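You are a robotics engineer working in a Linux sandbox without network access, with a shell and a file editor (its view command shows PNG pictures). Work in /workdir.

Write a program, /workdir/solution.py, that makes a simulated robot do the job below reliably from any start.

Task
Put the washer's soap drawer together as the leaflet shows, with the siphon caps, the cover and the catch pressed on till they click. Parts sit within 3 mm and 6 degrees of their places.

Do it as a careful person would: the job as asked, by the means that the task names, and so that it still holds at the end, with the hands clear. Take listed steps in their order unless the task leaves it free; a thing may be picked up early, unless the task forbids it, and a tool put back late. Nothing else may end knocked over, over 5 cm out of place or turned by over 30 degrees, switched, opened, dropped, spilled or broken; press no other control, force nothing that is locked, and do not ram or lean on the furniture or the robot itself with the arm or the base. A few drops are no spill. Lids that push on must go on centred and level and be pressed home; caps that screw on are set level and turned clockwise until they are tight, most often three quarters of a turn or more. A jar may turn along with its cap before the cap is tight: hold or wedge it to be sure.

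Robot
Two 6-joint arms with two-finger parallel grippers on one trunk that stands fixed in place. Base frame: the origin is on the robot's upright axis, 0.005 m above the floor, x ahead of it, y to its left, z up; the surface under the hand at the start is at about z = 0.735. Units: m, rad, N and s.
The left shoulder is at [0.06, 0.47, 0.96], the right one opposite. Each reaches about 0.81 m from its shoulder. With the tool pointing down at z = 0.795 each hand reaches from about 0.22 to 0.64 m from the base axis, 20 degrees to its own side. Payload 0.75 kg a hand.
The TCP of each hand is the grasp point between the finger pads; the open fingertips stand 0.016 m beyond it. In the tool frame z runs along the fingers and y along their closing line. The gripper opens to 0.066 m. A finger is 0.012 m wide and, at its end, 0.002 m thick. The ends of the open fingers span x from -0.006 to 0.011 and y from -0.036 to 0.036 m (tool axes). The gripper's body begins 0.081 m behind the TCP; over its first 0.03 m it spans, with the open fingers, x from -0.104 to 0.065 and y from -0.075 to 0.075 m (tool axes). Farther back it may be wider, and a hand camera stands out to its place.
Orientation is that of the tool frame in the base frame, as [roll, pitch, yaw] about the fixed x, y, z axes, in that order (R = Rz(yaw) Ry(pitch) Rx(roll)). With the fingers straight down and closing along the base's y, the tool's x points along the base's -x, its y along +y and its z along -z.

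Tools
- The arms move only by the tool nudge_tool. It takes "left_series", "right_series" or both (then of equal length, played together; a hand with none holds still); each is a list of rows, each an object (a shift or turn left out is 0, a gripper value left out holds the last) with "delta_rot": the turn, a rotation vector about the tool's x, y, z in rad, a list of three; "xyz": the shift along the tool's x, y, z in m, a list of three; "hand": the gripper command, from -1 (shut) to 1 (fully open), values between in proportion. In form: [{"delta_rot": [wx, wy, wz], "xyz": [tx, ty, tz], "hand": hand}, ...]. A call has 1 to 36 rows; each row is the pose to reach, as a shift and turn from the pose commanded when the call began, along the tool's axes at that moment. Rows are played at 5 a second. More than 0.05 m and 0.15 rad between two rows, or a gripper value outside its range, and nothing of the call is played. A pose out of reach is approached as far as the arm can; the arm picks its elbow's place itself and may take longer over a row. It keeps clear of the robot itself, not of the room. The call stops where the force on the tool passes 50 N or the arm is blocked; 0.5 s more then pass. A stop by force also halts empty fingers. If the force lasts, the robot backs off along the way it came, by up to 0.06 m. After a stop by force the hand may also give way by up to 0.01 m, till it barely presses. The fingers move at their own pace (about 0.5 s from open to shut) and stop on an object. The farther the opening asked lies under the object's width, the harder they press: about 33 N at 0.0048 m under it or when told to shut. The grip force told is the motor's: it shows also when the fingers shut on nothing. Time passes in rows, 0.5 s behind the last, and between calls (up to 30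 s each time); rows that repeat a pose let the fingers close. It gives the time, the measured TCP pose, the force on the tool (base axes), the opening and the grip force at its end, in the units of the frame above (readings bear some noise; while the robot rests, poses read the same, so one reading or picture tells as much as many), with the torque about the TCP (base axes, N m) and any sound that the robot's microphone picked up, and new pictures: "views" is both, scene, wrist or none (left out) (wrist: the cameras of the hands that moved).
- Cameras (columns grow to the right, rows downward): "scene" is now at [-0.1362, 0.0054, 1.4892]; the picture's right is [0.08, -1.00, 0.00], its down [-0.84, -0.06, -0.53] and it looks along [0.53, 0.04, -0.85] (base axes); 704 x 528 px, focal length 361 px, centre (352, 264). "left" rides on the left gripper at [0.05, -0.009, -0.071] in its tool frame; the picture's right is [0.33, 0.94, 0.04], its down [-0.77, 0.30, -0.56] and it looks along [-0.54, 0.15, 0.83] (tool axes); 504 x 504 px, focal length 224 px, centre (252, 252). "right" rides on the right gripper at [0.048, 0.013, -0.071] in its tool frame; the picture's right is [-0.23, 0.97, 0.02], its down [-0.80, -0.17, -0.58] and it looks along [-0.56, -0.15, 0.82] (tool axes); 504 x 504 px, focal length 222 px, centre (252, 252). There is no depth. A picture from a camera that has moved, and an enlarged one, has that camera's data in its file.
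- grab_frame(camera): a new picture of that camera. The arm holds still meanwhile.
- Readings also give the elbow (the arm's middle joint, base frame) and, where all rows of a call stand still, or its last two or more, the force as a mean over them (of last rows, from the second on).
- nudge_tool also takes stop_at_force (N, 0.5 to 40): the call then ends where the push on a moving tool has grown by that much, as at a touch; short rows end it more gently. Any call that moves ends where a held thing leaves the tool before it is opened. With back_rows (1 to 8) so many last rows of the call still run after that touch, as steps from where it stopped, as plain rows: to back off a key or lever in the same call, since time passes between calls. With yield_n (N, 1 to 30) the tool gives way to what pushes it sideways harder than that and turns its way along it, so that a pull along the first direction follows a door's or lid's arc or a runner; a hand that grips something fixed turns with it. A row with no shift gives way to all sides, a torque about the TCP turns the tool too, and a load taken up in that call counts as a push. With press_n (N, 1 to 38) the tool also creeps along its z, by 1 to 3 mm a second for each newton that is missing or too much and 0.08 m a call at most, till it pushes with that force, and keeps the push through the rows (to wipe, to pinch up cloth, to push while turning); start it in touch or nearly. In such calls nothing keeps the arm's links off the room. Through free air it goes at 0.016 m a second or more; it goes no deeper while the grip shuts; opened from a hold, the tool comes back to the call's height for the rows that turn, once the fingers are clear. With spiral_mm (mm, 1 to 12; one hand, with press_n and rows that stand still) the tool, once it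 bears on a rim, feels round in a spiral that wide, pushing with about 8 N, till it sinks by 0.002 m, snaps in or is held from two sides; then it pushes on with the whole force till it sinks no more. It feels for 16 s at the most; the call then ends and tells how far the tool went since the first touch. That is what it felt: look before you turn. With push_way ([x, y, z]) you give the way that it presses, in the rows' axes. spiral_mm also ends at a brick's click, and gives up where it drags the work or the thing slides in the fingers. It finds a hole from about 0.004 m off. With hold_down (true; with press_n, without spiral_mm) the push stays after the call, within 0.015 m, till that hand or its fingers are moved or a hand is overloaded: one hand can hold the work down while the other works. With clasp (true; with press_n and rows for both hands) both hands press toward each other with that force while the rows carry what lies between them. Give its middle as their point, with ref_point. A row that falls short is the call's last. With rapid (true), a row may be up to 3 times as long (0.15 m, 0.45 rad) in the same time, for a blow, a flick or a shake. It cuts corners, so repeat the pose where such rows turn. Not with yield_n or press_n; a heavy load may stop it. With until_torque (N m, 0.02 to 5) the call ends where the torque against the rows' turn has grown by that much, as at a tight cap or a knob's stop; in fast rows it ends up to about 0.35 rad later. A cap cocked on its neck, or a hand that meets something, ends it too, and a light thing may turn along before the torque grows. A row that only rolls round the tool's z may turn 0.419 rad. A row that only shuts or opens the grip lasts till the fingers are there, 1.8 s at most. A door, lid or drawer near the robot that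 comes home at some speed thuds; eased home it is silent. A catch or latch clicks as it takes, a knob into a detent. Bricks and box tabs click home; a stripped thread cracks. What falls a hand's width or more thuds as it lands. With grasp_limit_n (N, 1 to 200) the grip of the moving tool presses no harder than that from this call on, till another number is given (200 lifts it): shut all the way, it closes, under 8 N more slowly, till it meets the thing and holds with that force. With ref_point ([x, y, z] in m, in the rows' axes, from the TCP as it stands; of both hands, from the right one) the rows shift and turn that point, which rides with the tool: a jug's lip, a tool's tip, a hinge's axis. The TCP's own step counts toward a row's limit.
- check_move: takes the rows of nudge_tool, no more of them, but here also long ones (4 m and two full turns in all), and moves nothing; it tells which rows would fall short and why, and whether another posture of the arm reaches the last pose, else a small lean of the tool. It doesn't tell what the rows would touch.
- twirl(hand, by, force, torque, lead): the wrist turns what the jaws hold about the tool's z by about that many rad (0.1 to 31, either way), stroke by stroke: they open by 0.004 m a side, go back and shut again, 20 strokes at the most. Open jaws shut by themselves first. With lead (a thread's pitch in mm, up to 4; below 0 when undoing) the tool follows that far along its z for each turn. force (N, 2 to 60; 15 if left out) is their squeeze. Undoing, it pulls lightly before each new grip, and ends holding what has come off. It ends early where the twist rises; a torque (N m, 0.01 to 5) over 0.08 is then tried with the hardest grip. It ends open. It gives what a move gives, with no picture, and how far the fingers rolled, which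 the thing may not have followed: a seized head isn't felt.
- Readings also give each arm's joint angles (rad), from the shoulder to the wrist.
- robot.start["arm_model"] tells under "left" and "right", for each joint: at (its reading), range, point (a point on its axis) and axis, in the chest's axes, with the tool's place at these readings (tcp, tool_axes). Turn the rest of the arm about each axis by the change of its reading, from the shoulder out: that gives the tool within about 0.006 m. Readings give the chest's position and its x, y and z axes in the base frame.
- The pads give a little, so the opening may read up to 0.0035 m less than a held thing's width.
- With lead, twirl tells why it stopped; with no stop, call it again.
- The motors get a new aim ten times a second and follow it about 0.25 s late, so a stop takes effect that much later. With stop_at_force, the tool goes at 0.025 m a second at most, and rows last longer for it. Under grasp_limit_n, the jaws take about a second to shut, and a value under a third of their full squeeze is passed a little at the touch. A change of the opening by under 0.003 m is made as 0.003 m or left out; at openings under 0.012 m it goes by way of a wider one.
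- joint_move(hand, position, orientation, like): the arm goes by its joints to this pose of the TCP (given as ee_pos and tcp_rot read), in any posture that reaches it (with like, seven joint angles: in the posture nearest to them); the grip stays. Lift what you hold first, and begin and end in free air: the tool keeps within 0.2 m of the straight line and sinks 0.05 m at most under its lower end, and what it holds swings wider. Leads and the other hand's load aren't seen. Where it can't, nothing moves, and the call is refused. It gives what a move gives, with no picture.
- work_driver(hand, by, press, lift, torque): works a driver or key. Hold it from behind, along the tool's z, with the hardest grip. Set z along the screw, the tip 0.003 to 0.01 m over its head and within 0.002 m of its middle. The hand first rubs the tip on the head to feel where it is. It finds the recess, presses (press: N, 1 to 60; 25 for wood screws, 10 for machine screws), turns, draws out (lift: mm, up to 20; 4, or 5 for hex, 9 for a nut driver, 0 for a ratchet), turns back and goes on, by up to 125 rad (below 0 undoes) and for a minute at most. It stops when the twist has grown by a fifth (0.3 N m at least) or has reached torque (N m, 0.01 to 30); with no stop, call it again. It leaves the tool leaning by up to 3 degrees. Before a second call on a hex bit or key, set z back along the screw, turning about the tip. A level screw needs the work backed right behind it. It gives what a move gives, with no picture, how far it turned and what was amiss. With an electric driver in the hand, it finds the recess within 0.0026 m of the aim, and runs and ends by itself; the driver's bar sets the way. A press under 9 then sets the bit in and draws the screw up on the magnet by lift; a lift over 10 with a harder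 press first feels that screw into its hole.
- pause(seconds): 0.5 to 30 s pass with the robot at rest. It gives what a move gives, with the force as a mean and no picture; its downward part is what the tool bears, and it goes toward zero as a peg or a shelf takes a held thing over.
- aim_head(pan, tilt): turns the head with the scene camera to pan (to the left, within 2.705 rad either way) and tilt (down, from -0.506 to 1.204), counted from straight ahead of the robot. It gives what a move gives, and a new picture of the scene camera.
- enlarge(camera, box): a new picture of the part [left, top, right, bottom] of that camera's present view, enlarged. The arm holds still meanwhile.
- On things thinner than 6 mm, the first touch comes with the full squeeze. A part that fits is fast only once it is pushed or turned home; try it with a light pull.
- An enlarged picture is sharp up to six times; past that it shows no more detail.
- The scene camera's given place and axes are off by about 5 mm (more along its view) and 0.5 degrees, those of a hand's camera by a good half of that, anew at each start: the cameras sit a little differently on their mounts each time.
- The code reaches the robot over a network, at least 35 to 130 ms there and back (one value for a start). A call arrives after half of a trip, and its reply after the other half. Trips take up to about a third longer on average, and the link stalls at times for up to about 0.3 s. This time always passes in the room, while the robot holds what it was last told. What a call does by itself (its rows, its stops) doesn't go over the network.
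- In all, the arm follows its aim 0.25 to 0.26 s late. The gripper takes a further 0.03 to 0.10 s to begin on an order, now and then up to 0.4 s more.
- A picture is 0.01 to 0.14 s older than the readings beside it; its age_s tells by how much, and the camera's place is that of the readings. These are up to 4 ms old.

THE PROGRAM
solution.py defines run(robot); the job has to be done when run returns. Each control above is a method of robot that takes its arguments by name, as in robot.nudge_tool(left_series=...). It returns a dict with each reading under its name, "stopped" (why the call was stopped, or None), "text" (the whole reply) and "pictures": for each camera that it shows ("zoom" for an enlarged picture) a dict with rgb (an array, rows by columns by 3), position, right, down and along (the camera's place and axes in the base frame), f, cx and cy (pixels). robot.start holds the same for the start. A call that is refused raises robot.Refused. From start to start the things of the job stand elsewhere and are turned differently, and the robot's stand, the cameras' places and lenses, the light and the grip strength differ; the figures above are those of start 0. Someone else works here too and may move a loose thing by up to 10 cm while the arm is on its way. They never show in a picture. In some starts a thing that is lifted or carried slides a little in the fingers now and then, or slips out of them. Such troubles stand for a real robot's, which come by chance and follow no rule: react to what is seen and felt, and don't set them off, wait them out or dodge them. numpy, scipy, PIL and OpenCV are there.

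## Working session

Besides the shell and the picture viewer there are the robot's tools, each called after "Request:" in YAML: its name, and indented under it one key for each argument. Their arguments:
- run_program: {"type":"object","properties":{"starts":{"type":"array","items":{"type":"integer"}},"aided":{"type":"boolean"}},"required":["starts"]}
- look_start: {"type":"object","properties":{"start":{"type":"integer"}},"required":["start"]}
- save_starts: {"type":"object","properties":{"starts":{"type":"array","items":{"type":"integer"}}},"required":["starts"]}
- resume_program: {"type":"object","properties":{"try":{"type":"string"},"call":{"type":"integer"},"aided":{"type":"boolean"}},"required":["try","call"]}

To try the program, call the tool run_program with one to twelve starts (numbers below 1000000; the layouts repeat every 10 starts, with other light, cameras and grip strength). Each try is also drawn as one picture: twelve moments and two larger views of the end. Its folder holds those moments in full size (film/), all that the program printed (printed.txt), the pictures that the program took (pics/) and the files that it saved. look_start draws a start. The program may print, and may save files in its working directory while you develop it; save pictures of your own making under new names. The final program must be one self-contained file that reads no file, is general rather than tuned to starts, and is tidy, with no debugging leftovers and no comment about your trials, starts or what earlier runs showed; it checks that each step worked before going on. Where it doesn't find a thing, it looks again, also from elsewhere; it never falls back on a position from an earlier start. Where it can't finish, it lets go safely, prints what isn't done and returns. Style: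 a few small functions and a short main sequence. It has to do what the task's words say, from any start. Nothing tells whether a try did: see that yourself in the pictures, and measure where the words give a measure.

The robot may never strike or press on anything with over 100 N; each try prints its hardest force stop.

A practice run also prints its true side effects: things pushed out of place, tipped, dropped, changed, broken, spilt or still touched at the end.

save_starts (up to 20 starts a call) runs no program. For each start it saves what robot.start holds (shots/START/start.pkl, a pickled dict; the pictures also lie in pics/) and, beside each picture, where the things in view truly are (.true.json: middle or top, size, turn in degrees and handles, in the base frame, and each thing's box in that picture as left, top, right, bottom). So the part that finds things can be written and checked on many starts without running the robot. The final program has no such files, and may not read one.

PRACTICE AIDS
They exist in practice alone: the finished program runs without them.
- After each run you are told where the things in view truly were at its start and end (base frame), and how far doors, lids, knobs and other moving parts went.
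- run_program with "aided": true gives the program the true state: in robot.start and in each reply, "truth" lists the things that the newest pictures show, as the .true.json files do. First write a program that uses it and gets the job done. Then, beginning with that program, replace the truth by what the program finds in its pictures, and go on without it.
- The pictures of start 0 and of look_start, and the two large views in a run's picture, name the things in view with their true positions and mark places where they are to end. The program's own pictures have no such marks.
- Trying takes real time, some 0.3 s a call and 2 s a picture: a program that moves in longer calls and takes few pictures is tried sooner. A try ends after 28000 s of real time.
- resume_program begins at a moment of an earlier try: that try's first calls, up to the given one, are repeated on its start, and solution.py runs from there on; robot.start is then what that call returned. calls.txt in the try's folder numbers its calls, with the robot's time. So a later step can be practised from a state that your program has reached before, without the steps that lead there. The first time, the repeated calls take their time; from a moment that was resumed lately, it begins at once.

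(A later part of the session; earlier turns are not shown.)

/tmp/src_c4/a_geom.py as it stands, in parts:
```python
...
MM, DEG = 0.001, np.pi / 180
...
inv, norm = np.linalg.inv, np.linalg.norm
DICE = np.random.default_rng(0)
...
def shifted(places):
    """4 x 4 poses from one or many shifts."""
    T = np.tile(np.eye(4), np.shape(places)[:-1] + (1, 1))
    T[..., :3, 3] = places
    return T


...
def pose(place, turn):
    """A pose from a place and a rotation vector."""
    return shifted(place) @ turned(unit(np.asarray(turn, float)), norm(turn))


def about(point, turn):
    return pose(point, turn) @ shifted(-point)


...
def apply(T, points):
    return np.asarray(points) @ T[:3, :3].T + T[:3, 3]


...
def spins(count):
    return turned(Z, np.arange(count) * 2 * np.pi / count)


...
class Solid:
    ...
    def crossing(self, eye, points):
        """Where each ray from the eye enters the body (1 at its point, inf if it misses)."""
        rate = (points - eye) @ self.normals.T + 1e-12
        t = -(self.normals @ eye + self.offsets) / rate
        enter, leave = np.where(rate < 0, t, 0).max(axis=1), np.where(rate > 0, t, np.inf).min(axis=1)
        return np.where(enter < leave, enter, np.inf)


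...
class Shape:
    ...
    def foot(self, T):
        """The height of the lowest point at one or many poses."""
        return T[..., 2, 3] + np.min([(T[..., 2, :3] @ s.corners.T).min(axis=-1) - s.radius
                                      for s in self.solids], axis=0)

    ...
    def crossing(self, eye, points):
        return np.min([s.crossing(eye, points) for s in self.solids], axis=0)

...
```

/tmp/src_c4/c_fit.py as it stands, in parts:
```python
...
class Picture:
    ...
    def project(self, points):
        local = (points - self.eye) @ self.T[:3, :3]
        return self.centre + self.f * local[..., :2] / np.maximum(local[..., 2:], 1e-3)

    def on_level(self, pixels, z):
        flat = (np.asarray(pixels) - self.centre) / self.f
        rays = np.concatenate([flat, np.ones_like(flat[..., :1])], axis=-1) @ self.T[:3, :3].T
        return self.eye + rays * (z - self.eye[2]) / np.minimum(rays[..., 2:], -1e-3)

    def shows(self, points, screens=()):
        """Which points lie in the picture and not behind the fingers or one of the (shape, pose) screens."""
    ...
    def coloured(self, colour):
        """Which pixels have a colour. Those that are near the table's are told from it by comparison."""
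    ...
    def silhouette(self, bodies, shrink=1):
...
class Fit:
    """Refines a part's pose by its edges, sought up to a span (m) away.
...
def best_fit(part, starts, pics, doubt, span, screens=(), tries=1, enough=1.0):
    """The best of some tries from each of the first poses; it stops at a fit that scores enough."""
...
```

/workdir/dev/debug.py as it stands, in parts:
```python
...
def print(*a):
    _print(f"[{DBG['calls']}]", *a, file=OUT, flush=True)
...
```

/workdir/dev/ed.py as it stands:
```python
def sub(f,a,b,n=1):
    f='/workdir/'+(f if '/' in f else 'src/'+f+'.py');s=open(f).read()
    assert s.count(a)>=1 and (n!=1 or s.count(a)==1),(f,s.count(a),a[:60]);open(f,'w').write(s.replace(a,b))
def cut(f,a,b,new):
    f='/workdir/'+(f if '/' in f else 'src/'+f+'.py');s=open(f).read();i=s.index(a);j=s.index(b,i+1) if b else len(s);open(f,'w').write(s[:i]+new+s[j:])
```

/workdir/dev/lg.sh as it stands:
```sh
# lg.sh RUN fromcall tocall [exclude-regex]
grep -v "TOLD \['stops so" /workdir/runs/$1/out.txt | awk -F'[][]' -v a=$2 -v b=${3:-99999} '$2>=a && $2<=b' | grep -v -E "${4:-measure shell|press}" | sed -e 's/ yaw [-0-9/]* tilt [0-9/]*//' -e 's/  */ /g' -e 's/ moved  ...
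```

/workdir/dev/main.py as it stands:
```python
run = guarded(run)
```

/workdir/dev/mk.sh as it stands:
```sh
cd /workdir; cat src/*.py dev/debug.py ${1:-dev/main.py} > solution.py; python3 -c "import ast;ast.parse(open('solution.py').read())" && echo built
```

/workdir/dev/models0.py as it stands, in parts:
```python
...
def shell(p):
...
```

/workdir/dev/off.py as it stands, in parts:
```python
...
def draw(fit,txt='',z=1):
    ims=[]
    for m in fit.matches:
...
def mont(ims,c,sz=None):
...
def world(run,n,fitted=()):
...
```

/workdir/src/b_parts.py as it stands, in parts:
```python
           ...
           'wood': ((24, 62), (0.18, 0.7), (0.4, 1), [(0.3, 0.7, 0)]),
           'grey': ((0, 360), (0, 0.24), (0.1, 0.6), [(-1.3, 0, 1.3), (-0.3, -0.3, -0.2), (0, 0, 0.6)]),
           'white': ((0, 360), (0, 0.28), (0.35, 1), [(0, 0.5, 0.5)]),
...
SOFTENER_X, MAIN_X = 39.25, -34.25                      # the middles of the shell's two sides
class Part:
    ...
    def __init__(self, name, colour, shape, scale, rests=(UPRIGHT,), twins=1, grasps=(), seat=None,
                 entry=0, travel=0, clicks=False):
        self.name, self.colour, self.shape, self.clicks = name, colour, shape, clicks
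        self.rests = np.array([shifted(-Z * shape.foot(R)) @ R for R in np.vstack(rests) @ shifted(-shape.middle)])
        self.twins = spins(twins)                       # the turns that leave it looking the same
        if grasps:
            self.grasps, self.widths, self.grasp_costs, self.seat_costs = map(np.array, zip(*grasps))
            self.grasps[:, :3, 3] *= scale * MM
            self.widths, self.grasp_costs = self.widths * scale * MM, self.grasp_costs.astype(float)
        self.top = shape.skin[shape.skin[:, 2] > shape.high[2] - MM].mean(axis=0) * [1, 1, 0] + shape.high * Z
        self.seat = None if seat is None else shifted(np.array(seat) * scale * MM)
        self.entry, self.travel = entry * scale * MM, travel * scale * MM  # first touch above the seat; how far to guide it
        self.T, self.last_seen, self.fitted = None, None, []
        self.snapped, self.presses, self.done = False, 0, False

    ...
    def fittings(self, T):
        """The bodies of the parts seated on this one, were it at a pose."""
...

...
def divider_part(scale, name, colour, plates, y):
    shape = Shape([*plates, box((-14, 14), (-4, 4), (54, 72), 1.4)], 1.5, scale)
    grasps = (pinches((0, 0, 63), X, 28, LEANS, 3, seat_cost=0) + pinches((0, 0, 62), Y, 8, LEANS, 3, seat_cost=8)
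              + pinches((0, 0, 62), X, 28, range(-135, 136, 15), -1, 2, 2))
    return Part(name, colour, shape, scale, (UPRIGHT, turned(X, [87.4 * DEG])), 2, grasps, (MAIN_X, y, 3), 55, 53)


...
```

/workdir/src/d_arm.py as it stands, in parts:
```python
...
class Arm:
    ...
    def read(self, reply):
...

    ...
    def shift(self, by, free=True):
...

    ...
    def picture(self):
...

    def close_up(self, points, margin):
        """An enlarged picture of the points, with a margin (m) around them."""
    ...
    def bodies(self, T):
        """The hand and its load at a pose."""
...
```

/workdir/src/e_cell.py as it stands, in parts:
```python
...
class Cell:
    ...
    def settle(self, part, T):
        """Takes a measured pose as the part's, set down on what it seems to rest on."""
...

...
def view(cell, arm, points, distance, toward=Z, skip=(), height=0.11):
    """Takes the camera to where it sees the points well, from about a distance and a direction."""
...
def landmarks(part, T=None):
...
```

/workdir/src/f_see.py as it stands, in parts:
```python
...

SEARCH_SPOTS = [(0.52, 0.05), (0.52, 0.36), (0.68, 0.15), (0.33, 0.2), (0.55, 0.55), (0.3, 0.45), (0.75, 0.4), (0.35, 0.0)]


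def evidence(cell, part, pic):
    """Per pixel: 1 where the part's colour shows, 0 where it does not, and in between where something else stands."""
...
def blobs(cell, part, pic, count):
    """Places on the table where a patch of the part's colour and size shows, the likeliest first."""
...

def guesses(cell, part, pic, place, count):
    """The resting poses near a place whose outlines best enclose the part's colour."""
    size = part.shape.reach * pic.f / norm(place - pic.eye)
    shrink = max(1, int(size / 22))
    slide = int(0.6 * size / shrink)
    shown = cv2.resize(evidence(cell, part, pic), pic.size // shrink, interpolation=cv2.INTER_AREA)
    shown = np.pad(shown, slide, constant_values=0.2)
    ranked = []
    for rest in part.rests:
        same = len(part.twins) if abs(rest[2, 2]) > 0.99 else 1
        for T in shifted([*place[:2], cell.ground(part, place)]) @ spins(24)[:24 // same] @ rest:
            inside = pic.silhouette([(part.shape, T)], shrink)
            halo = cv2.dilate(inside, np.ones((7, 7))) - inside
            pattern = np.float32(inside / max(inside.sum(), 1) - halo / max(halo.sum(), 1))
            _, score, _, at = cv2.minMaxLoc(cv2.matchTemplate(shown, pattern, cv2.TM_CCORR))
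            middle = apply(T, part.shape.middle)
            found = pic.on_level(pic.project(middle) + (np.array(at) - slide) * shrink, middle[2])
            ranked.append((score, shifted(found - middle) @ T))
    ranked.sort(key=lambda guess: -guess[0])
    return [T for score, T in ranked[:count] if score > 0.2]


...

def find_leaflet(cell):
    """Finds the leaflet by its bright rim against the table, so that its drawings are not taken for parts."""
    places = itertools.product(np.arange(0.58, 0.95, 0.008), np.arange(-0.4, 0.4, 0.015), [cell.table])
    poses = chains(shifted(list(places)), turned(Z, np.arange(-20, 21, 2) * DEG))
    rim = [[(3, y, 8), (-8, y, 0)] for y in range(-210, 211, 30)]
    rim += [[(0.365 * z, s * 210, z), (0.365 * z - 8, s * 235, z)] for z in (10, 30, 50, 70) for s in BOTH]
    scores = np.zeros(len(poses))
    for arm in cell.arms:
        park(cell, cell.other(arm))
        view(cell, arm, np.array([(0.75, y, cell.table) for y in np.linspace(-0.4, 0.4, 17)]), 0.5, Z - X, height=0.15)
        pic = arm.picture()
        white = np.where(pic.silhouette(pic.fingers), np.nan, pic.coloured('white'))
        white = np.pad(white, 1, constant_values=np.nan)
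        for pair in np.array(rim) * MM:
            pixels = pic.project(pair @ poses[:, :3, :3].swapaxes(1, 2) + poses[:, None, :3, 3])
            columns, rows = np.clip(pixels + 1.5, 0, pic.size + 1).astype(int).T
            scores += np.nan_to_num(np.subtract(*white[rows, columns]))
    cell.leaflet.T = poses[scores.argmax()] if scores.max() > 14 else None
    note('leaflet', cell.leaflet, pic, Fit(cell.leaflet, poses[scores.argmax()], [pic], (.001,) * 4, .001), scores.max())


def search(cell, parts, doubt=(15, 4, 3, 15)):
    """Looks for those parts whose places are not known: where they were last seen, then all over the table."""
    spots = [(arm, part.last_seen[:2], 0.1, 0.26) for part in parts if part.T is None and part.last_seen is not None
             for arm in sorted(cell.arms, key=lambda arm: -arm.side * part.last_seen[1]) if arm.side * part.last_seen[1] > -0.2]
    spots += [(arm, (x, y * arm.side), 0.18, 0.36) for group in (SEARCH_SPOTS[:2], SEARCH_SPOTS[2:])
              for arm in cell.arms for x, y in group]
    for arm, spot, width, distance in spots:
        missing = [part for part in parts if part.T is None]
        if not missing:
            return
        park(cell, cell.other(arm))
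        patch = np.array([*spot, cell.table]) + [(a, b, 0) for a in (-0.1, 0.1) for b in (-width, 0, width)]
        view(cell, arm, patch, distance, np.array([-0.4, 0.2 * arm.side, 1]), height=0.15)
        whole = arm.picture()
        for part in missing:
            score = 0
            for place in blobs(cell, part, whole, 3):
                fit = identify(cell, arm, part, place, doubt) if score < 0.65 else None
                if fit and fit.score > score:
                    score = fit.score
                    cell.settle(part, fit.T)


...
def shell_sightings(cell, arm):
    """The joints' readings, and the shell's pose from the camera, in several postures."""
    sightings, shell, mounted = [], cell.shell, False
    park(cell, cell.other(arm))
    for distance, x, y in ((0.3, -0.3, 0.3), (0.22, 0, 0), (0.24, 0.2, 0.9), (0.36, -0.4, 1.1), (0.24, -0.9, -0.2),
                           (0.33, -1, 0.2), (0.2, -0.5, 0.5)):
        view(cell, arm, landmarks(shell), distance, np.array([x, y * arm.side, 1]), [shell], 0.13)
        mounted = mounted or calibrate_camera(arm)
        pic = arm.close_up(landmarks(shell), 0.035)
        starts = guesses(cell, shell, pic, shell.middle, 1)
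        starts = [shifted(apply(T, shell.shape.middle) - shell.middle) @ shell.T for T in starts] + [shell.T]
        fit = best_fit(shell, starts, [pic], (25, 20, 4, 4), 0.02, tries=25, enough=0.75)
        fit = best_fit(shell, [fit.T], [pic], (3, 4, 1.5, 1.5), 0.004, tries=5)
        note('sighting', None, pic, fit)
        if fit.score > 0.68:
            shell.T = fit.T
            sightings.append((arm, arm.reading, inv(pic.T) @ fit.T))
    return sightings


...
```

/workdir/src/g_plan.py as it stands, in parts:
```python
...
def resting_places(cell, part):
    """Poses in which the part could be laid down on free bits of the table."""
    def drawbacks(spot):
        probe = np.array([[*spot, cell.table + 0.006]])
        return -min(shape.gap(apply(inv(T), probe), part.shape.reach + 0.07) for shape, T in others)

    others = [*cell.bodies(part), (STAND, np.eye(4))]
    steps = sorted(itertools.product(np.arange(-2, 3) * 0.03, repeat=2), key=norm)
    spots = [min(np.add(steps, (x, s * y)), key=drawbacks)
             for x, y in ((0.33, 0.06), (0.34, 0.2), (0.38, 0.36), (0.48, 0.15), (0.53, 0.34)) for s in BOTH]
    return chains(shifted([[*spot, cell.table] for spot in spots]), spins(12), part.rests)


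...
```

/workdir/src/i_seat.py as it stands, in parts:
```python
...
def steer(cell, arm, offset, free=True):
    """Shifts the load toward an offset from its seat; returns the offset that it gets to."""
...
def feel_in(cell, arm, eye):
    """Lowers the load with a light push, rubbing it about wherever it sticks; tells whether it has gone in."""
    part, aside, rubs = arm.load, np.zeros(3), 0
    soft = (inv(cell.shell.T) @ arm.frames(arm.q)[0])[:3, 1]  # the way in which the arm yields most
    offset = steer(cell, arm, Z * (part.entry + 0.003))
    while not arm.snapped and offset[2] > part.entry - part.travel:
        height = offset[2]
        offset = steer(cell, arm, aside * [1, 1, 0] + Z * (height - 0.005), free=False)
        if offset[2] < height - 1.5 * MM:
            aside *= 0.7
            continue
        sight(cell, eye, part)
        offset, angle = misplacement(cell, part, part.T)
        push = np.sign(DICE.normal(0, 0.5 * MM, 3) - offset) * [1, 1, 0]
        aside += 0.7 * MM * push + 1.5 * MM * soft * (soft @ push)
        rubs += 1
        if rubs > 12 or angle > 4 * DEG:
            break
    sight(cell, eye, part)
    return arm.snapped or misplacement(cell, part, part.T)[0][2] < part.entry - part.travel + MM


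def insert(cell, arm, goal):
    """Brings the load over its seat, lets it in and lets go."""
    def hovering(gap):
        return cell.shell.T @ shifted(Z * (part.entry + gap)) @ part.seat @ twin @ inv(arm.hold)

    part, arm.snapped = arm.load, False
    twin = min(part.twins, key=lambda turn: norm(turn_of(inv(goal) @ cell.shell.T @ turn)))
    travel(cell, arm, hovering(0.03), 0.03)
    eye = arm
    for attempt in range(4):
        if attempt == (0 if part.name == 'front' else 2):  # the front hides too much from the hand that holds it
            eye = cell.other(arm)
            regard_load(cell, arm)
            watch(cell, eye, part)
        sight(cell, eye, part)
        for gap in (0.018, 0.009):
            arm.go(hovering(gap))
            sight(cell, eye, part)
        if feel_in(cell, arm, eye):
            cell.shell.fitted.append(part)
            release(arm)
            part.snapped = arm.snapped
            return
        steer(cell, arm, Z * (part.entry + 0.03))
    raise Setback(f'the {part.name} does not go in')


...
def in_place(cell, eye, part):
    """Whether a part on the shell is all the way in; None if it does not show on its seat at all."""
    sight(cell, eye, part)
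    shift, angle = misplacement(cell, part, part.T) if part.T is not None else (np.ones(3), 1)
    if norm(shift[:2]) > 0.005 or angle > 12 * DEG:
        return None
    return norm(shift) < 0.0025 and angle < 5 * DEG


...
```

View /tmp/s.png

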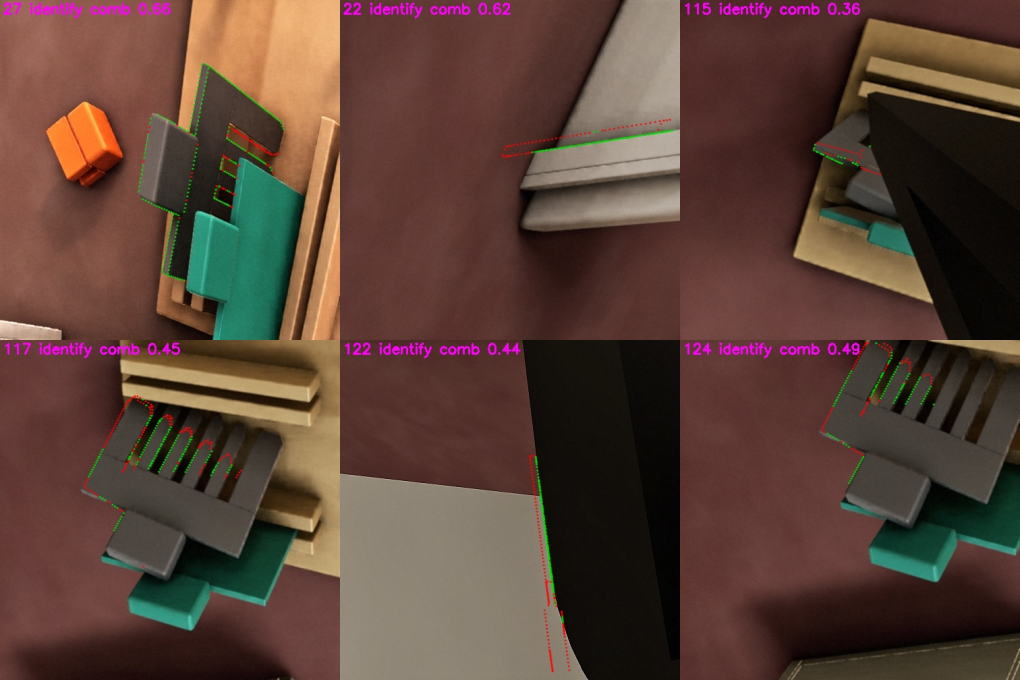

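```bash
cd /workdir && W=125 sh dev/lg.sh 028_start21 289 440 "measure" | awk 'NR<34 || NR>62' | head -75
```

```text
[289] sight front cap right [0.5 -0.3 0.3 -0.8 -1. 0.] [1.4 1.5 -3.9] TRUE [0.5 -0.3 0.1]
[289] STEP cover
[289] station 1.72 2.53
[289] plan cover left 1.37 4 [(9, 1, 0.5, 15, [0.47, 0.12]), (9, 1, 0.9, 15, [0.31, -0.05])]
[300] at grasp cover [-0.65 -0.07 -0.81]
[301] closed cover 11.4 21.6
[306] sight cover left [1.8 -1.9 42.7 0.4 -0.2 -0.4] [-6.6 10. -1.3] TRUE [0. -0.8 38.3]
[309] sight cover left [3.1 -1.3 26.3 -0.2 0.4 -0.3] [-4.9 9.9 -0.3] TRUE [-1.8 0.5 21.3]
[312] sight cover left [-0.3 -0.2 14.8 -0.4 0.6 -0.] [-4.9 8.5 0.8] TRUE [-4.5 1.4 12.3]
[313] steer [0. 0. 11.39] [-0.2 0. 11.1 -0.3 0.6 -0.1] [-4.9 9. 0.5]
[314] steer [0. 0. 6.07] [-1.1 0.8 10.4 -0.1 0.7 -0.1] [-3.3 4.7 5.7]
[316] sight cover left [-1.8 -0.8 8. 0.5 1.5 -1.] [-3.3 4.7 5.7] TRUE [-5. 2.2 7.3]
[317] steer [1.81 2.45 3.04] [-2.6 -0. 8.1 0.7 1.7 -0.9] [-1.3 5.4 9.2]
[319] sight cover left [-6. 3.4 8.3 0.2 -0. 0.5] [-1.3 5.4 9.2] TRUE [-5. 2.2 7.3]
[320] steer [2.27 1.36 3.33] [-3.4 1.4 8.4 0.5 0.3 0.8] [7.2 -11.1 1.5]
[322] sight cover left [-3.6 1.7 8.1 -0.1 0.4 1.1] [7.2 -11.1 1.5] TRUE [-2.7 0.1 7.3]
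[323] steer [2.72 0.27 3.07] [-2.3 1.1 8. -0.1 0.4 1.1] [7.6 -11.7 1.2]
[325] sight cover left [-2.4 1. 8.3 -0.1 0.5 1.] [7.6 -11.7 1.2] TRUE [-1.3 -0.3 7.3]
[326] steer [3.17 -0.81 3.28] [-0.8 -0.1 7.9 -0.2 0.5 0.6] [6.5 -12.3 -0.6]
[328] sight cover left [2.2 -4.5 7.3 0.7 1.7 -1.5] [6.5 -12.3 -0.6] TRUE [0.5 -1.6 7.3]
[329] steer [2.72 0.27 2.27] [0.3 -1. 7.7 0.6 1.6 -1.3] [-5.3 10.1 2.2]
[331] sight cover left [-0. -1.7 5.6 0.2 2.3 -1.3] [-5.3 10.1 2.2] TRUE [-2.3 1.4 7.3]
[332] steer [2.27 1.36 0.62] [-1.8 0.1 5.9 0.2 2.4 -1.2] [-5.7 10.6 3.3]
[334] sight cover left [-3.6 4.8 6. -0. 1.6 0.9] [-5.7 10.6 3.3] TRUE [-3.7 4.1 7.3]
[335] steer [2.72 0.27 1.05] [0.2 2.6 5.7 0.3 1.4 0.7] [7. -12.1 0.6]
[337] sight cover left [2.7 -3.3 5.6 1. 2.2 -2.4] [7. -12.1 0.6] TRUE [-0.9 1. 7.3]
[338] steer [2.27 1.36 0.62] [-1.7 1.3 5.8 1. 2.5 -2.4] [-6.1 10.9 2.1]
[340] sight cover left [-4.3 4.8 6.2 -0. 1.4 -0.2] [-6.1 10.9 2.1] TRUE [-4.6 3.6 7.3]
[341] steer [2.72 0.27 1.23] [0. 1.6 6.3 0. 1.5 -0.2] [5.8 -12. 0.5]
[343] sight cover left [2.8 -2.2 7. 0.9 2.4 -2.2] [5.8 -12. 0.5] TRUE [-0.9 1. 8.3]
[344] steer [2.27 1.36 2.02] [0.3 -0. 7. 0.7 2.1 -1.9] [-6.1 11.3 4.3]
[346] sight cover left [-0.7 -1.1 4.8 0.4 2.7 -2.2] [-6.1 11.3 4.3] TRUE [-3.2 3.2 7.3]
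[347] steer [4.08 3.81 -0.16] [2.9 3.5 4.7 0.4 2.7 -2.8] [-1.5 3.7 -0.3]
[406] STEP cover
[412] sight cover right [-2.7 4. 6.6 0.1 -0.1 2.] [-3.6 -6.1 -0.2] TRUE [-2.7 3.9 7.3]
[417] press 6 [0.2 -0. 0.27] [-1.6 -2.3 12.3]
[418] press 10 [0.3 -0. 0.27] [1. 1. 16.5]
[419] press 14 [0.4 -0. 0.27] [2.7 2.7 22.]
[420] press 18 [0.52 -0.09 0.26] [2.3 3.6 27.3]
[421] press 22 [0.42 -0.19 0.26] [-1.8 -1.8 27.2]
[422] press 26 [0.52 -0.17 0.26] [-0.4 -1.7 31.4]
[423] press 30 [0.52 -0.18 0.26] [0.3 0.6 34.8]
[424] press 34 [0.52 -0.28 0.26] [0. -0.2 37.5]
[425] press 38 [0.62 -0.28 0.26] [-0.9 0. 38.3]
[426] press 42 [0.73 -0.34 0.26] [1.4 3.6 46.8]
[431] sight cover right [-3.2 4.9 6.4 -0.2 -0.7 2.] [-0.9 0.3 -3.8] TRUE [-2.7 3.9 7.3]
[435] sight cover right [-2.4 4.7 8.3 0.9 -0.4 1.7] [2.5 8.3 -0.4] TRUE [-2.7 3.9 7.3]
[440] sight cover left [-2.7 5.3 8.2 0.6 -0.1 1.8] [-0.2 6.7 1.1] TRUE [-2.7 3.9 7.3]
[440] Setback: the cover is not on its seat.
[440] STEP cover
[440] station 1.12 inf
[440] plan cover right 0.36 4 [(6, 0, 0.2, 0, [0.31, -0.06]), (6, 0, 0.2, 0, [0.31, -0.06])]
```

```bash
cd /workdir && W=125 sh dev/lg.sh 028_start20 495 583 "measure|steer" | sed 's/\] \[[^]]*\] TRUE/] T/' ; W=100 sh dev/lg.sh 028_start20 495 505 "sight|steer"; W=100 sh dev/lg.sh 028_start21 316 331 "sight|steer"; for s in 22 23 24; do grep "sight front [lr]" runs/028_start$s/out.txt | sed -e 's/  */ /g' -e 's/\] \[[^]]*\] TRUE/] T/'; done
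```

```text
[500] sight front right [1.1 -1.7 89.2 -1. 1.5 -0.7] T [-1.5 -3.6 85.4]
[503] sight front right [1. -2.1 73.5 -0.4 0. -0.3] T [-2.5 -4. 70.4]
[506] sight front right [-0. 0.8 67.6 0.4 -0.1 -0.1] T [-3.7 -1.3 64.4]
[512] sight front right [-6.9 -2.2 52.4 1.7 -2.5 0.5] T [-7.3 -2.9 51.4]
[518] sight front right [-0.8 0.1 42.4 1.4 -7.7 -0.8] T [-6.7 -0.7 40.4]
[520] sight front right [-0.7 0.1 42.4 1.3 -7.7 -0.7] T [-6.7 -0.7 40.4]
[523] sight front right [-2.2 -1.6 84.9 0.5 -7.8 -1.] T [-7.6 -1.1 83.4]
[526] sight front right [-0.4 1.1 77.1 0.2 0. -0.2] T [-0.7 0.6 75.4]
[529] sight front right [-0.3 -1.1 66.7 -0.2 -0.1 0.2] T [0. -1.2 65.4]
[534] sight front right [-1.8 1.4 57.4 -0.1 0.3 0.1] T [-1.1 1.5 56.4]
[537] sight front right [-1.8 1.4 57.4 -0. 0.3 0.] T [-1.1 1.5 56.4]
[540] sight front right [-1.6 0.5 57.7 0.6 0.3 0.5] T [-1.7 0.2 56.4]
[543] sight front right [-1.4 0.5 57.7 0.5 0.2 0.5] T [-0.7 0.6 56.4]
[546] sight front right [-0.8 0.3 57.7 0.5 0.2 0.4] T [-0.4 -0.3 56.4]
[549] sight front right [0.6 0.7 57.8 0.4 0.2 0.6] T [0.6 0.1 56.4]
[552] sight front right [0.6 0.5 57.8 0.3 0.2 0.2] T [0.6 0.1 56.4]
[555] sight front right [1. 0.2 57.7 0.3 0.3 0.1] T [0.6 0.1 56.4]
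[558] sight front right [0.5 -0.9 57.6 0.5 0.2 -0.4] T [0.4 -2.2 56.4]
[573] sight front right [-0.1 0.1 1.7 -0.1 -0.4 -0.1] T [-0.4 -0.3 0.4]
[576] STEP front
[582] sight front left [-0.3 -0.3 0.4 -0.2 0. 0.2] T [-0.4 -0.3 -1.6]
[583] The soap drawer is assembled.
[583] end real 728 cpu 51 clock 871.9
[495] #160 measure front 0.67/98 err[0 1 5]
[500] #161 measure shell 0.83/1073 err[4 -1 -2]
[500] #162 measure front 0.70/158 err[-2 1 1]
[503] #163 measure shell 0.82/1070 err[4 -1 -2]
[503] #164 measure front 0.74/240 err[-2 1 0]
[316] #74 measure shell 0.76/356 err[1 -3 0]
[316] #75 measure cover 0.75/80 err[0 1 0]
[319] #76 measure shell 0.80/468 err[-1 1 1]
[319] #77 measure cover 0.74/77 err[0 1 1]
[322] #78 measure shell 0.80/408 err[-1 2 1]
[322] #79 measure cover 0.73/80 err[0 1 0]
[325] #80 measure shell 0.81/378 err[-1 1 1]
[325] #81 measure cover 0.72/77 err[0 1 0]
[328] #82 measure shell 0.75/346 err[0 -2 0]
[328] #83 measure cover 0.72/79 err[0 1 0]
[331] #84 measure shell 0.72/360 err[-1 -2 1]
[331] #85 measure cover 0.75/80 err[-1 1 0]
[515] sight front right [ 1.8 -2.7 94.7 -1.2 -0.1 0.1] T [ 3.3 -3.1 93.1]
[518] sight front right [-1.8 -3.2 89.4 -0.6 0.7 0. ] T [ 0.2 -3.9 87.1]
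[521] sight front right [ 1.1 2. 71.6 0.5 -0.8 -0.1] T [ 1.5 1. 70.1]
[538] sight front right [-0.1 0.3 0.1 0.7 -0.6 0.3] T [-0.6 -0.9 0.1]
[546] sight front left [-0.9 -0.1 -0.5 -0.2 0.8 0.3] T [-0.6 -0.9 -0.9]
[552] sight front right [-5.7 0.9 88. -0.1 4.4 -0.9] T [-3.4 -1.7 85.3]
[555] sight front right [-1.1 0.6 77.7 0.2 -0.8 0.7] T [-2.3 -0.8 77.3]
[558] sight front right [ 1.8 -0.8 73.4 1.3 -1.3 -0.1] T [ 0.6 -2.3 72.3]
[563] sight front right [-0.1 0.8 63.9 2.4 -0. -0.7] T [-0.4 -2.1 62.3]
[582] sight front right [0.8 0.8 0.7 1.3 0.2 0. ] T [-0.3 -1.1 -0.7]
[590] sight front left [ 1.4 1.6 -3.4 0.7 0.2 0.2] T [-0.1 -0.1 -1.7]
[594] sight front left [ 0.9 -0.6 -0.2 -0.1 -0.4 -0.1] T [-0.1 -0.1 -1.7]
[608] sight front left [ 1. 0.4 -1.7 0.1 -0.1 0.3] T [-0.1 -0.1 -1.7]
[529] sight front right [ 2.7 -3.2 89.3 0.2 0.4 -0.1] T [ 2.6 -4.6 87.8]
[532] sight front right [ 0.3 -0.6 82.7 -0.1 0.1 0.4] T [ 0.9 -1.5 80.8]
[535] sight front right [ 0.6 1.1 70.2 0.1 0.1 0.1] T [ 0.4 -0.1 68.8]
[552] sight front right [-0.4 -0.3 -1.9 0.5 0.2 0.2] T [-1.4 -1.4 -1.2]
[560] sight front left [-0.2 -1.2 0.8 -0.2 0.1 -0. ] T [-1.8 -2.3 -1.2]
```

```bash
cd /workdir && W=125 sh dev/lg.sh 028_start20 506 520 "measure"; W=125 sh dev/lg.sh 028_start20 275 327 "measure" | sed 's/\] \[[^]]*\] TRUE/] T/' | head -42;  W=150 sh dev/lg.sh 028_start20 92 122 "xxx"
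```

```text
[506] sight front right [-0. 0.8 67.6 0.4 -0.1 -0.1] [0.4 0. 1.] TRUE [-3.7 -1.3 64.4]
[507] steer [0. 0. 60.57] [0.1 0.8 61. 0.4 -0.1 -0.1] [0. -0.6 1.5]
[508] steer [0. 0. 56.04] [-2.1 0.1 57.3 0.5 0. 0.] [1.2 -0.6 5.4]
[509] steer [0. 0. 52.32] [-4.6 -0.4 55.6 0.8 0.6 0.3] [1.3 -0.9 5.4]
[510] steer [0. 0. 50.58] [-5.8 -0.9 54.3 0.7 0.7 0.3] [2.8 -1.7 5.6]
[512] sight front right [-6.9 -2.2 52.4 1.7 -2.5 0.5] [2.8 -1.7 5.6] TRUE [-7.3 -2.9 51.4]
[513] steer [1.42 2.51 47.43] [-1.4 -0. 48.8 1.6 -2.9 0.5] [2.6 -1.5 3.6]
[514] steer [0.99 1.76 43.77] [-0.8 -0.3 43.8 1.5 -3. 0.5] [1.1 -2.5 1.8]
[515] steer [0.69 1.23 38.75] [-1.1 -0.5 41.7 1.5 -3. 0.5] [-0.8 1.6 11.4]
[516] steer [0.49 0.86 36.74] [-1.6 -0.3 41.7 1.6 -3. 0.4] [-2.2 1.6 11.5]
[518] sight front right [-0.8 0.1 42.4 1.4 -7.7 -0.8] [-2.2 1.6 11.5] TRUE [-6.7 -0.7 40.4]
[520] sight front right [-0.7 0.1 42.4 1.3 -7.7 -0.7] [-2.2 1.6 11.5] TRUE [-6.7 -0.7 40.4]
[278] sight comb right [0.7 -0.5 82.7 -0.2 0.1 -0.3] T [1.5 -1.6 81.4]
[281] sight comb right [-2.3 -0.5 71.7 -0.6 0.5 -0.3] T [-2. -1. 70.4]
[284] sight comb right [-1.4 -0.4 61.4 0.2 -0.2 0.1] T [-0.7 -1.5 60.4]
[285] steer [0. 0. 55.77] [0.8 1.6 53.4 0.4 -0.1 0.1] [-0.9 -1.3 0.5]
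[286] steer [0. 0. 48.35] [0.6 0.2 50.9 0.4 -0.2 0.1] [-4. -7.8 0.7]
[287] steer [0. 0. 45.85] [0.5 0.4 47.3 0.3 -0.2 0.1] [1. 2.5 2.8]
[288] steer [0. 0. 42.25] [0.5 -0.5 45.8 0.1 -0.2 0.1] [0.1 1.4 2.2]
[290] sight comb right [0.4 -0.6 45.4 0.5 -0.7 0.2] T [0.6 -2. 44.4]
[291] steer [-2.36 0.9 40.43] [0. 1. 42.2 0.8 -0.8 0.2] [1.6 2.9 -2.1]
[292] steer [-1.65 0.63 37.2] [-0.9 0.8 41.3 0.8 -0.6 0.3] [1.2 0.9 2.6]
[294] sight comb right [-0.8 -0.4 41.4 0.4 -0.3 0.3] T [-0.3 -2.4 40.4]
[295] steer [0.71 -0.27 36.39] [0.8 0.7 38.3 0.4 -0.4 0.1] [7.2 12.5 -1.2]
[296] steer [0.5 -0.19 33.28] [0.7 -0.2 37.1 0.2 -0.4 0.2] [0.8 2.1 1.8]
[298] sight comb right [0.6 -0.6 37.1 0.2 -0.2 0.] T [0.6 -2. 36.4]
[299] steer [-1.5 -0.73 32.12] [-0. -1.7 36.6 -0. -0.3 -0.] [-2.7 -4. 1.3]
[301] sight comb right [-0.1 -0.7 36.7 -0. -0.5 0.1] T [-0.7 -1.5 35.4]
[302] steer [0.5 -0.19 31.69] [0.6 -0.8 35.7 0.2 -0.3 0.2] [-6.4 -10.7 -0.6]
[304] sight comb right [0.6 -0.6 35.5 0.3 -0.1 -0.1] T [0.6 -2. 34.4]
[305] steer [-1.86 0.71 30.54] [-1. -0.4 35.3 0.3 -0.1 -0.1] [-1. -0.3 -1.]
[307] sight comb right [-0.9 -0.4 35.5 0.2 -0.1 -0.] T [-0.7 -1.5 34.4]
[308] steer [0.13 1.25 30.48] [0.6 1.9 30.6 0.4 -0.2 -0.2] [8.7 12.4 -1.6]
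[309] steer [0.09 0.88 25.64] [1. 1.2 29.3 0.1 -0.2 0.2] [0.7 1.1 1.9]
[311] sight comb right [0.5 -0.6 29. 0.1 -0.2 0.2] T [0.2 -1.1 28.4]
[312] steer [-2.27 1.78 24.] [-0.8 0.9 25.2 0.3 -0.3 -0.] [4.7 9. -2.8]
[313] steer [-1.59 1.25 20.17] [-1.1 1.5 22.4 0.2 -0.1 -0.1] [1.1 1.5 1.5]
[314] steer [-1.11 0.87 17.38] [-0.8 1.2 20.3 0.2 -0.1 -0.1] [-0.2 -0.7 2.5]
[315] steer [-0.78 0.61 15.28] [0.1 0.9 16.5 0.3 -0.1 -0.1] [0. -0.8 1.3]
[316] steer [-0.54 0.43 11.47] [0. 0.3 14.3 0.2 -0.1 -0.1] [0.4 1.1 2.2]
[317] steer [-0.38 0.3 9.28] [0.2 0.3 11. 0.3 -0.1 -0.1] [-0.6 -1.2 1.2]
[318] steer [-0.27 0.21 5.97] [0.3 -0.1 8.4 0.2 -0.1 -0.1] [0.5 0.9 2.6]
[319] steer [-0.19 0.15 3.38] [0.4 -0.2 6.9 0.1 -0.1 -0.1] [0.8 0.7 1.3]
[321] sight comb right [0.5 -0.4 7.1 -0. -0. -0.1] T [0.6 -2. 6.4]
[322] steer [-2.18 -0.39 2.11] [-0.8 -0.7 3.5 0.1 -0.1 -0.1] [-1.4 -0.9 0.9]
[323] steer [-1.53 -0.28 -1.51] [-0.1 -0.6 0.8 -0. -0.2 -0.1] [1.8 1.8 3.]
[325] sight comb right [0.2 0.2 0.8 -0.2 -0.3 0.] T [0.2 -1.1 -0.6]
[92] #34 measure shell 0.84/437 err[1 2 -3]
[92] STEP rear cap
[92] station 3.45 3.51
[92] plan rear cap right 8.18 51 [(4, 0, 1.6, 28, [0.64, -0.29]), (4, 0, 1.8, 59, [0.42, -0.21]), (0, 0, 0.2, 0, [0.42, -0.21]), (0, 0, 0.5, 0, [0.27,
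[97] #35 measure rear cap 0.79/109 err[4 3 -1]
[99] #36 measure rear cap 0.73/111 err[4 3 -1]
[104] at grasp rear cap [0.83 0.33 0.65]
[105] closed rear cap 22.7 33.9
[107] #37 measure rear cap 0.69/98 err[4 3 -1]
[108] TOLD [] stopped in row 26 (right hand): the held thing left the tool; the commanded pose is now the measured one
[108] Setback: the right arm stopped: stopped in row 26 (right hand): the held thing left the tool; the commanded pose is now the measured one.
[109] STEP rear cap
[114] #38 identify rear cap 0.84/111 err[4 3 -2] 0.918
[114] station 3.45 3.51
[114] plan rear cap right 3.77 22 [(3, 0, 1.6, 39, [0.44, -0.24]), (3, 0, 2.2, 45, [0.27, 0.02])]
[117] #39 measure rear cap 0.80/109 err[4 1 -1]
[119] #40 measure rear cap 0.76/109 err[4 2 -1]
```

```bash
cd /workdir && python3 - <<'E'
exec(open('dev/ed.py').read())
sub('b_parts',"'grey': ((0, 360), (0, 0.24),","'grey': ((0, 360), (0, 0.38),")
cut('f_see',"def guesses(","def find_leaflet(",'''def guesses(cell, part, pic, place, anyhow=False):
    """The poses near a place whose outlines best enclose the part's colour: resting level, or lying anyhow."""
    def rated(T, rise):
        middle = apply(T, part.shape.middle)
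        aloft = pic.on_level(pic.project(place), ground + rise + middle[2] - part.shape.foot(T))
        inside = pic.silhouette([(part.shape, shifted(aloft - middle) @ T)], shrink)
        halo = cv2.dilate(inside, np.ones((7, 7))) - inside
        pattern = np.float32(inside / max(inside.sum(), 1) - halo / max(halo.sum(), 1))
        _, score, _, at = cv2.minMaxLoc(cv2.matchTemplate(shown, pattern, cv2.TM_CCORR))
        found = pic.on_level(pic.project(aloft) + (np.array(at) - slide) * shrink, aloft[2])
        return score, shifted(found - middle) @ T, rise

    def improved(guess):
        for spread in np.geomspace(0.3, 0.05, 40):
            other = rated(pose((0, 0, 0), DICE.normal(0, spread, 3)) @ guess[1], abs(DICE.normal(guess[2], spread * room)))
            guess = max(guess, other, key=lambda guess: guess[0])
        return guess

    size = part.shape.reach * pic.f / norm(place - pic.eye)
    shrink, ground = max(1, int(size / 22)), cell.ground(part, place)
    slide = int(0.6 * size / shrink)
    shown = cv2.resize(evidence(cell, part, pic), pic.size // shrink, interpolation=cv2.INTER_AREA)
    shown = np.pad(shown, slide, constant_values=0.2)
    if anyhow:
        room = 0.07 if cell.shell.T is not None and norm(place - cell.shell.middle) < 0.16 else 0.005
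        ranked = [rated(pose((0, 0, 0), turn), DICE.uniform(0, room)) for turn in Rotation.random(600, DICE).as_rotvec()]
    else:
        ranked = [rated(T, 0) for rest in part.rests
                  for T in spins(24)[:24 // (len(part.twins) if abs(rest[2, 2]) > 0.99 else 1)] @ rest]
    ranked.sort(key=lambda guess: -guess[0])
    return [T for score, T, _ in (map(improved, ranked[:16]) if anyhow else ranked[:5]) if score > 0.2]


def credit(cell, part, fit, pic):
    """The fit's score, cut down where little of the part is in view or its inside has another colour."""
    T, screens = fit.T, cell.bodies(part) + part.fittings(fit.T)
    rows, columns = np.nonzero(pic.silhouette([(part.shape, T)])[::4, ::4])
    far = pic.eye + (np.c_[(np.c_[columns, rows] * 4 - pic.centre) / pic.f, np.ones(len(rows))]) @ pic.T[:3, :3].T
    depth = np.minimum(part.shape.crossing(apply(inv(T), pic.eye), apply(inv(T), far)), 1)
    seen = (depth < 1) & pic.shows(pic.eye + depth[:, None] * (far - pic.eye), screens)
    filled = pic.coloured(part.colour)[rows * 4, columns * 4][seen].sum() / (seen.sum() + 10)
    return fit.score * min(1, filled / 0.55) * min(1, pic.shows(landmarks(part, T), screens).mean() / 0.55)


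def identify(cell, arm, part, place, doubt, thorough=False):
    """Looks closely at a place: how credible it is that the part is there, and its pose."""
    pic, found = arm.close_up(place[None], part.shape.reach * 1.25 + 0.015), [(0, None)]
    for anyhow in (False, True)[:1 + thorough]:
        starts = guesses(cell, part, pic, place, anyhow) if found[-1][0] < SURE else []
        starts += [about(apply(T, part.shape.middle), Z * np.pi) @ T for T in starts[:3]]
        fit = best_fit(part, starts, [pic], (8, 12, 12, 12) if anyhow else doubt, part.shape.reach * 0.15, cell.bodies(part))
        if fit and fit.score > 0.15:
            fit = best_fit(part, [fit.T], [pic], (4, 3 + 5 * anyhow, 2 + 3 * anyhow, 3), 0.004, cell.bodies(part), 6, 0.75)
            found.append((credit(cell, part, fit, pic) - 0.05 * anyhow, fit.T))
            note('identify', part, pic, fit, found[-1][0], 'anyhow' * anyhow)
    return max(found, key=lambda finding: finding[0])


def examine(cell, arm, part, place, doubt):
    """Follows up a weak sign of a part from nearer by."""
    reach = part.shape.reach
    view(cell, arm, place + reach * spins(8)[:, :3, 0], 0.13 + reach, Z + DICE.normal(0, 0.25, 3) * [1, 1, 0])
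    place = min(blobs(cell, part, arm.picture(), 4), key=lambda blob: norm(blob - place), default=place)
    belief, T = identify(cell, arm, part, place, doubt, part in cell.loose)
    if belief > 0.48:
        cell.settle(part, T)


''')
cut('f_see',"        whole = arm.picture()\n        for part in missing","\n\n# ----",'''        whole, signs = arm.picture(), []
        for part in missing:
            belief, T = 0, None
            for place in blobs(cell, part, whole, 3):
                if belief < SURE:
                    belief, T = max((belief, T), identify(cell, arm, part, place, doubt), key=lambda finding: finding[0])
            if belief >= SURE:
                cell.settle(part, T)
            elif belief > 0.2 and arm.side * T[1, 3] > -0.15:
                signs.append((part, apply(T, part.shape.middle)))
        for part, place in signs:
            examine(cell, arm, part, place, doubt)
''')
sub('f_see',"(0.75, 0.4), (0.35, 0.0)]\n","(0.75, 0.4), (0.35, 0.0)]\nSURE = 0.62                                             # the credit from which a finding needs no second look\n")
sub('f_see',"guesses(cell, shell, pic, shell.middle, 1)","guesses(cell, shell, pic, shell.middle)[:1]")
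# tippy rests, observer for the cover, longer pushes
sub('b_parts',"entry=0, travel=0, clicks=False):","entry=0, travel=0, clicks=False, tippy=False):")
sub('b_parts',"        self.twins = spins(twins)  ","        self.lays = self.rests[tippy:]                  # the rests in which it may be laid down\n        self.twins = spins(twins)  ")
sub('b_parts',"(MAIN_X, y, 3), 55, 53)","(MAIN_X, y, 3), 55, 53,\n                tippy=True)")
sub('g_plan',"spins(12), part.rests)","spins(12), part.lays)")
sub('i_seat',"(0 if part.name == 'front' else 2):  # the front hides too much from the hand that holds it","(0 if part.shape.reach > 0.08 else 2):  # a large part hides too much from its own hand's camera")
sub('i_seat',"""        offset = steer(cell, arm, aside * [1, 1, 0] + Z * (height - 0.005), free=False)
        if offset[2] < height - 1.5 * MM:
            aside *= 0.7
""","""        depth = 0.005 if height > part.entry - 0.008 else min(0.01, height + 0.004)
        offset = steer(cell, arm, aside * [1, 1, 0] + Z * (height - depth), free=False)
        if offset[2] < height - 1.5 * MM:
            aside, rubs = aside * 0.7, max(0, rubs - 1)
""")
sub('i_seat',"    return norm(shift) < 0.0025 and angle < 5 * DEG","    return max(norm(shift[:2]), shift[2]) < 0.0025 and angle < 5 * DEG")
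E
cat > /tmp/t.py <<'E'
exec(open('dev/off.py').read())
import time
ims=[]
def note(w,p,pic,fit,*m): ims.extend(draw(fit,f'{m[0]:.2f}')); print(n,p.name,f'{fit.score:.2f}',m,apply(fit.T,p.shape.middle)*1000,f'tilt {np.arccos(fit.T[2,2])/DEG:.0f}',f'{time.time()-t:.1f}s')
for r,n in (('028_start27',117),('028_start27',124),('028_start27',116),('028_start27',22),('028_start27',118),('028_start21',27)):
    cell,P,d,pics=world(r,n); p=P[d['part']]; p.T=None; t=time.time()
    class A: close_up=lambda s,*a:pics[0]
    identify(cell,A(),p,pics[0].on_level(np.array([252.,252]),cell.table+.035),(15,4,3,15),True)
mont(ims,6,170)
E
python3 /tmp/t.py
```

```text
117 comb 0.45 (np.float64(0.3860986646911838), '') [ 568.87 -176.98  763.97] tilt 82 0.6s
117 comb 0.58 (np.float64(0.12675167502117912), 'anyhow') [ 569.7  -178.11  761.12] tilt 55 2.9s
124 comb 0.32 (np.float64(0.0557819396788268), '') [ 568.15 -150.8   749.24] tilt 86 0.5s
124 comb 0.60 (np.float64(0.5510553692207089), 'anyhow') [ 572.99 -204.82  784.51] tilt 32 2.8s
116 comb 0.77 (np.float64(0.719301974995777), 'anyhow') [ 573.5  -215.24  786.65] tilt 31 2.8s
22 comb 0.20 (np.float64(0.11333078486923688), '') [528.07 277.69 784.25] tilt 2 0.5s
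22 comb 0.47 (np.float64(0.06413343213092873), 'anyhow') [517.44 287.06 769.43] tilt 95 2.5s
118 comb 0.31 (np.float64(0.09019922082356834), '') [507.47 297.78 788.04] tilt 1 0.5s
118 comb 0.43 (np.float64(0.2683429988778855), 'anyhow') [499.07 292.94 785.83] tilt 104 2.6s
27 comb 0.66 (np.float64(0.6299671467376045), '') [ 469.84 -257.26  780.98] tilt 0 0.6s
```

View /tmp/s.png

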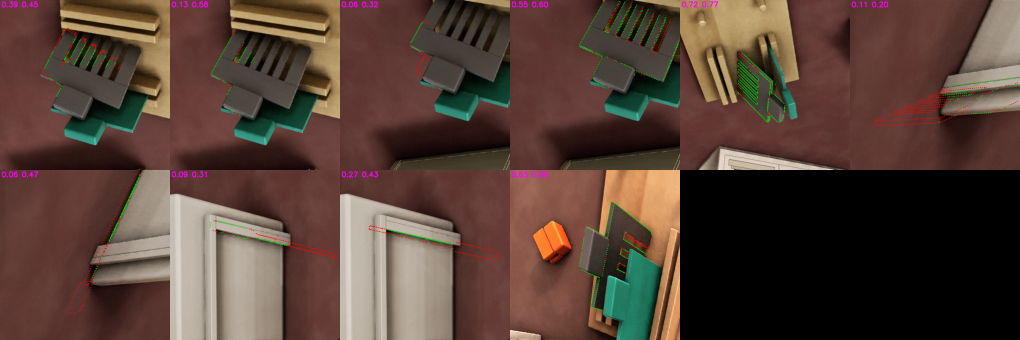

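```bash
cd /workdir && python3 - <<'E'
exec(open('dev/ed.py').read())
sub('f_see',"    return fit.score * min(1, filled / 0.55) * min(1, pic.shows(landmarks(part, T), screens).mean() / 0.55)",
"    in_view = pic.shows(landmarks(part, T), screens).mean()\n    return fit.score * min(1, filled / 0.55) * np.interp(in_view, (0, 0.45, 0.9), (0, 0.8, 1))")
cut('f_see',"        fit = best_fit(part, starts, [pic], (8, 12","            note('identify'",'''        fits = [Fit(part, T, [pic], (8, 12, 12, 12) if anyhow else doubt, part.shape.reach * 0.15, screens) for T in starts]
        fit = max(fits, key=lambda fit: credit(cell, part, fit, pic), default=None)
        if fit and fit.score > 0.15:
            fit = best_fit(part, [fit.T], [pic], (8, 8, 5, 5) if anyhow else (4, 3, 2, 3), 0.004, screens, 8, 0.75)
            found.append((credit(cell, part, fit, pic) - 0.05 * anyhow, fit.T))
''')
sub('f_see',"    pic, found = arm.close_up(place[None], part.shape.reach * 1.25 + 0.015), [(0, None)]\n","    pic = arm.close_up(place[None], part.shape.reach * 1.25 + 0.015)\n    found, screens = [(0, None)], cell.bodies(part)\n")
sub('f_see',"< 0.16 else 0.005","< 0.16 else 0.015")
E
python3 /tmp/t.py; sh dev/mk.sh
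```

```text
117 comb 0.45 (np.float64(0.36194604822216875), '') [ 568.87 -176.98  763.97] tilt 82 0.8s
117 comb 0.56 (np.float64(0.4955022267434314), 'anyhow') [ 572.93 -207.37  786.79] tilt 33 3.4s
124 comb 0.53 (np.float64(0.38116436889139077), 'anyhow') [ 571.69 -195.56  777.58] tilt 46 3.0s
116 comb 0.69 (np.float64(0.6384051022633771), 'anyhow') [ 568.39 -220.49  791.35] tilt 31 3.1s
22 comb 0.22 (np.float64(0.12989636472586835), '') [527.95 279.1  785.38] tilt 0 0.6s
22 comb 0.47 (np.float64(0.41861679491781734), 'anyhow') [513.   275.7  782.05] tilt 93 2.8s
118 comb 0.40 (np.float64(0.3516775957871587), '') [525.76 324.44 783.08] tilt 1 0.6s
118 comb 0.38 (np.float64(0.23656564044824563), 'anyhow') [506.25 301.27 776.26] tilt 98 2.8s
27 comb 0.66 (np.float64(0.5509089313384472), '') [ 469.82 -257.25  781.01] tilt 0 0.7s
27 comb 0.66 (np.float64(0.48815307475940467), 'anyhow') [ 469.86 -257.27  781.04] tilt 0 3.6s
built
```

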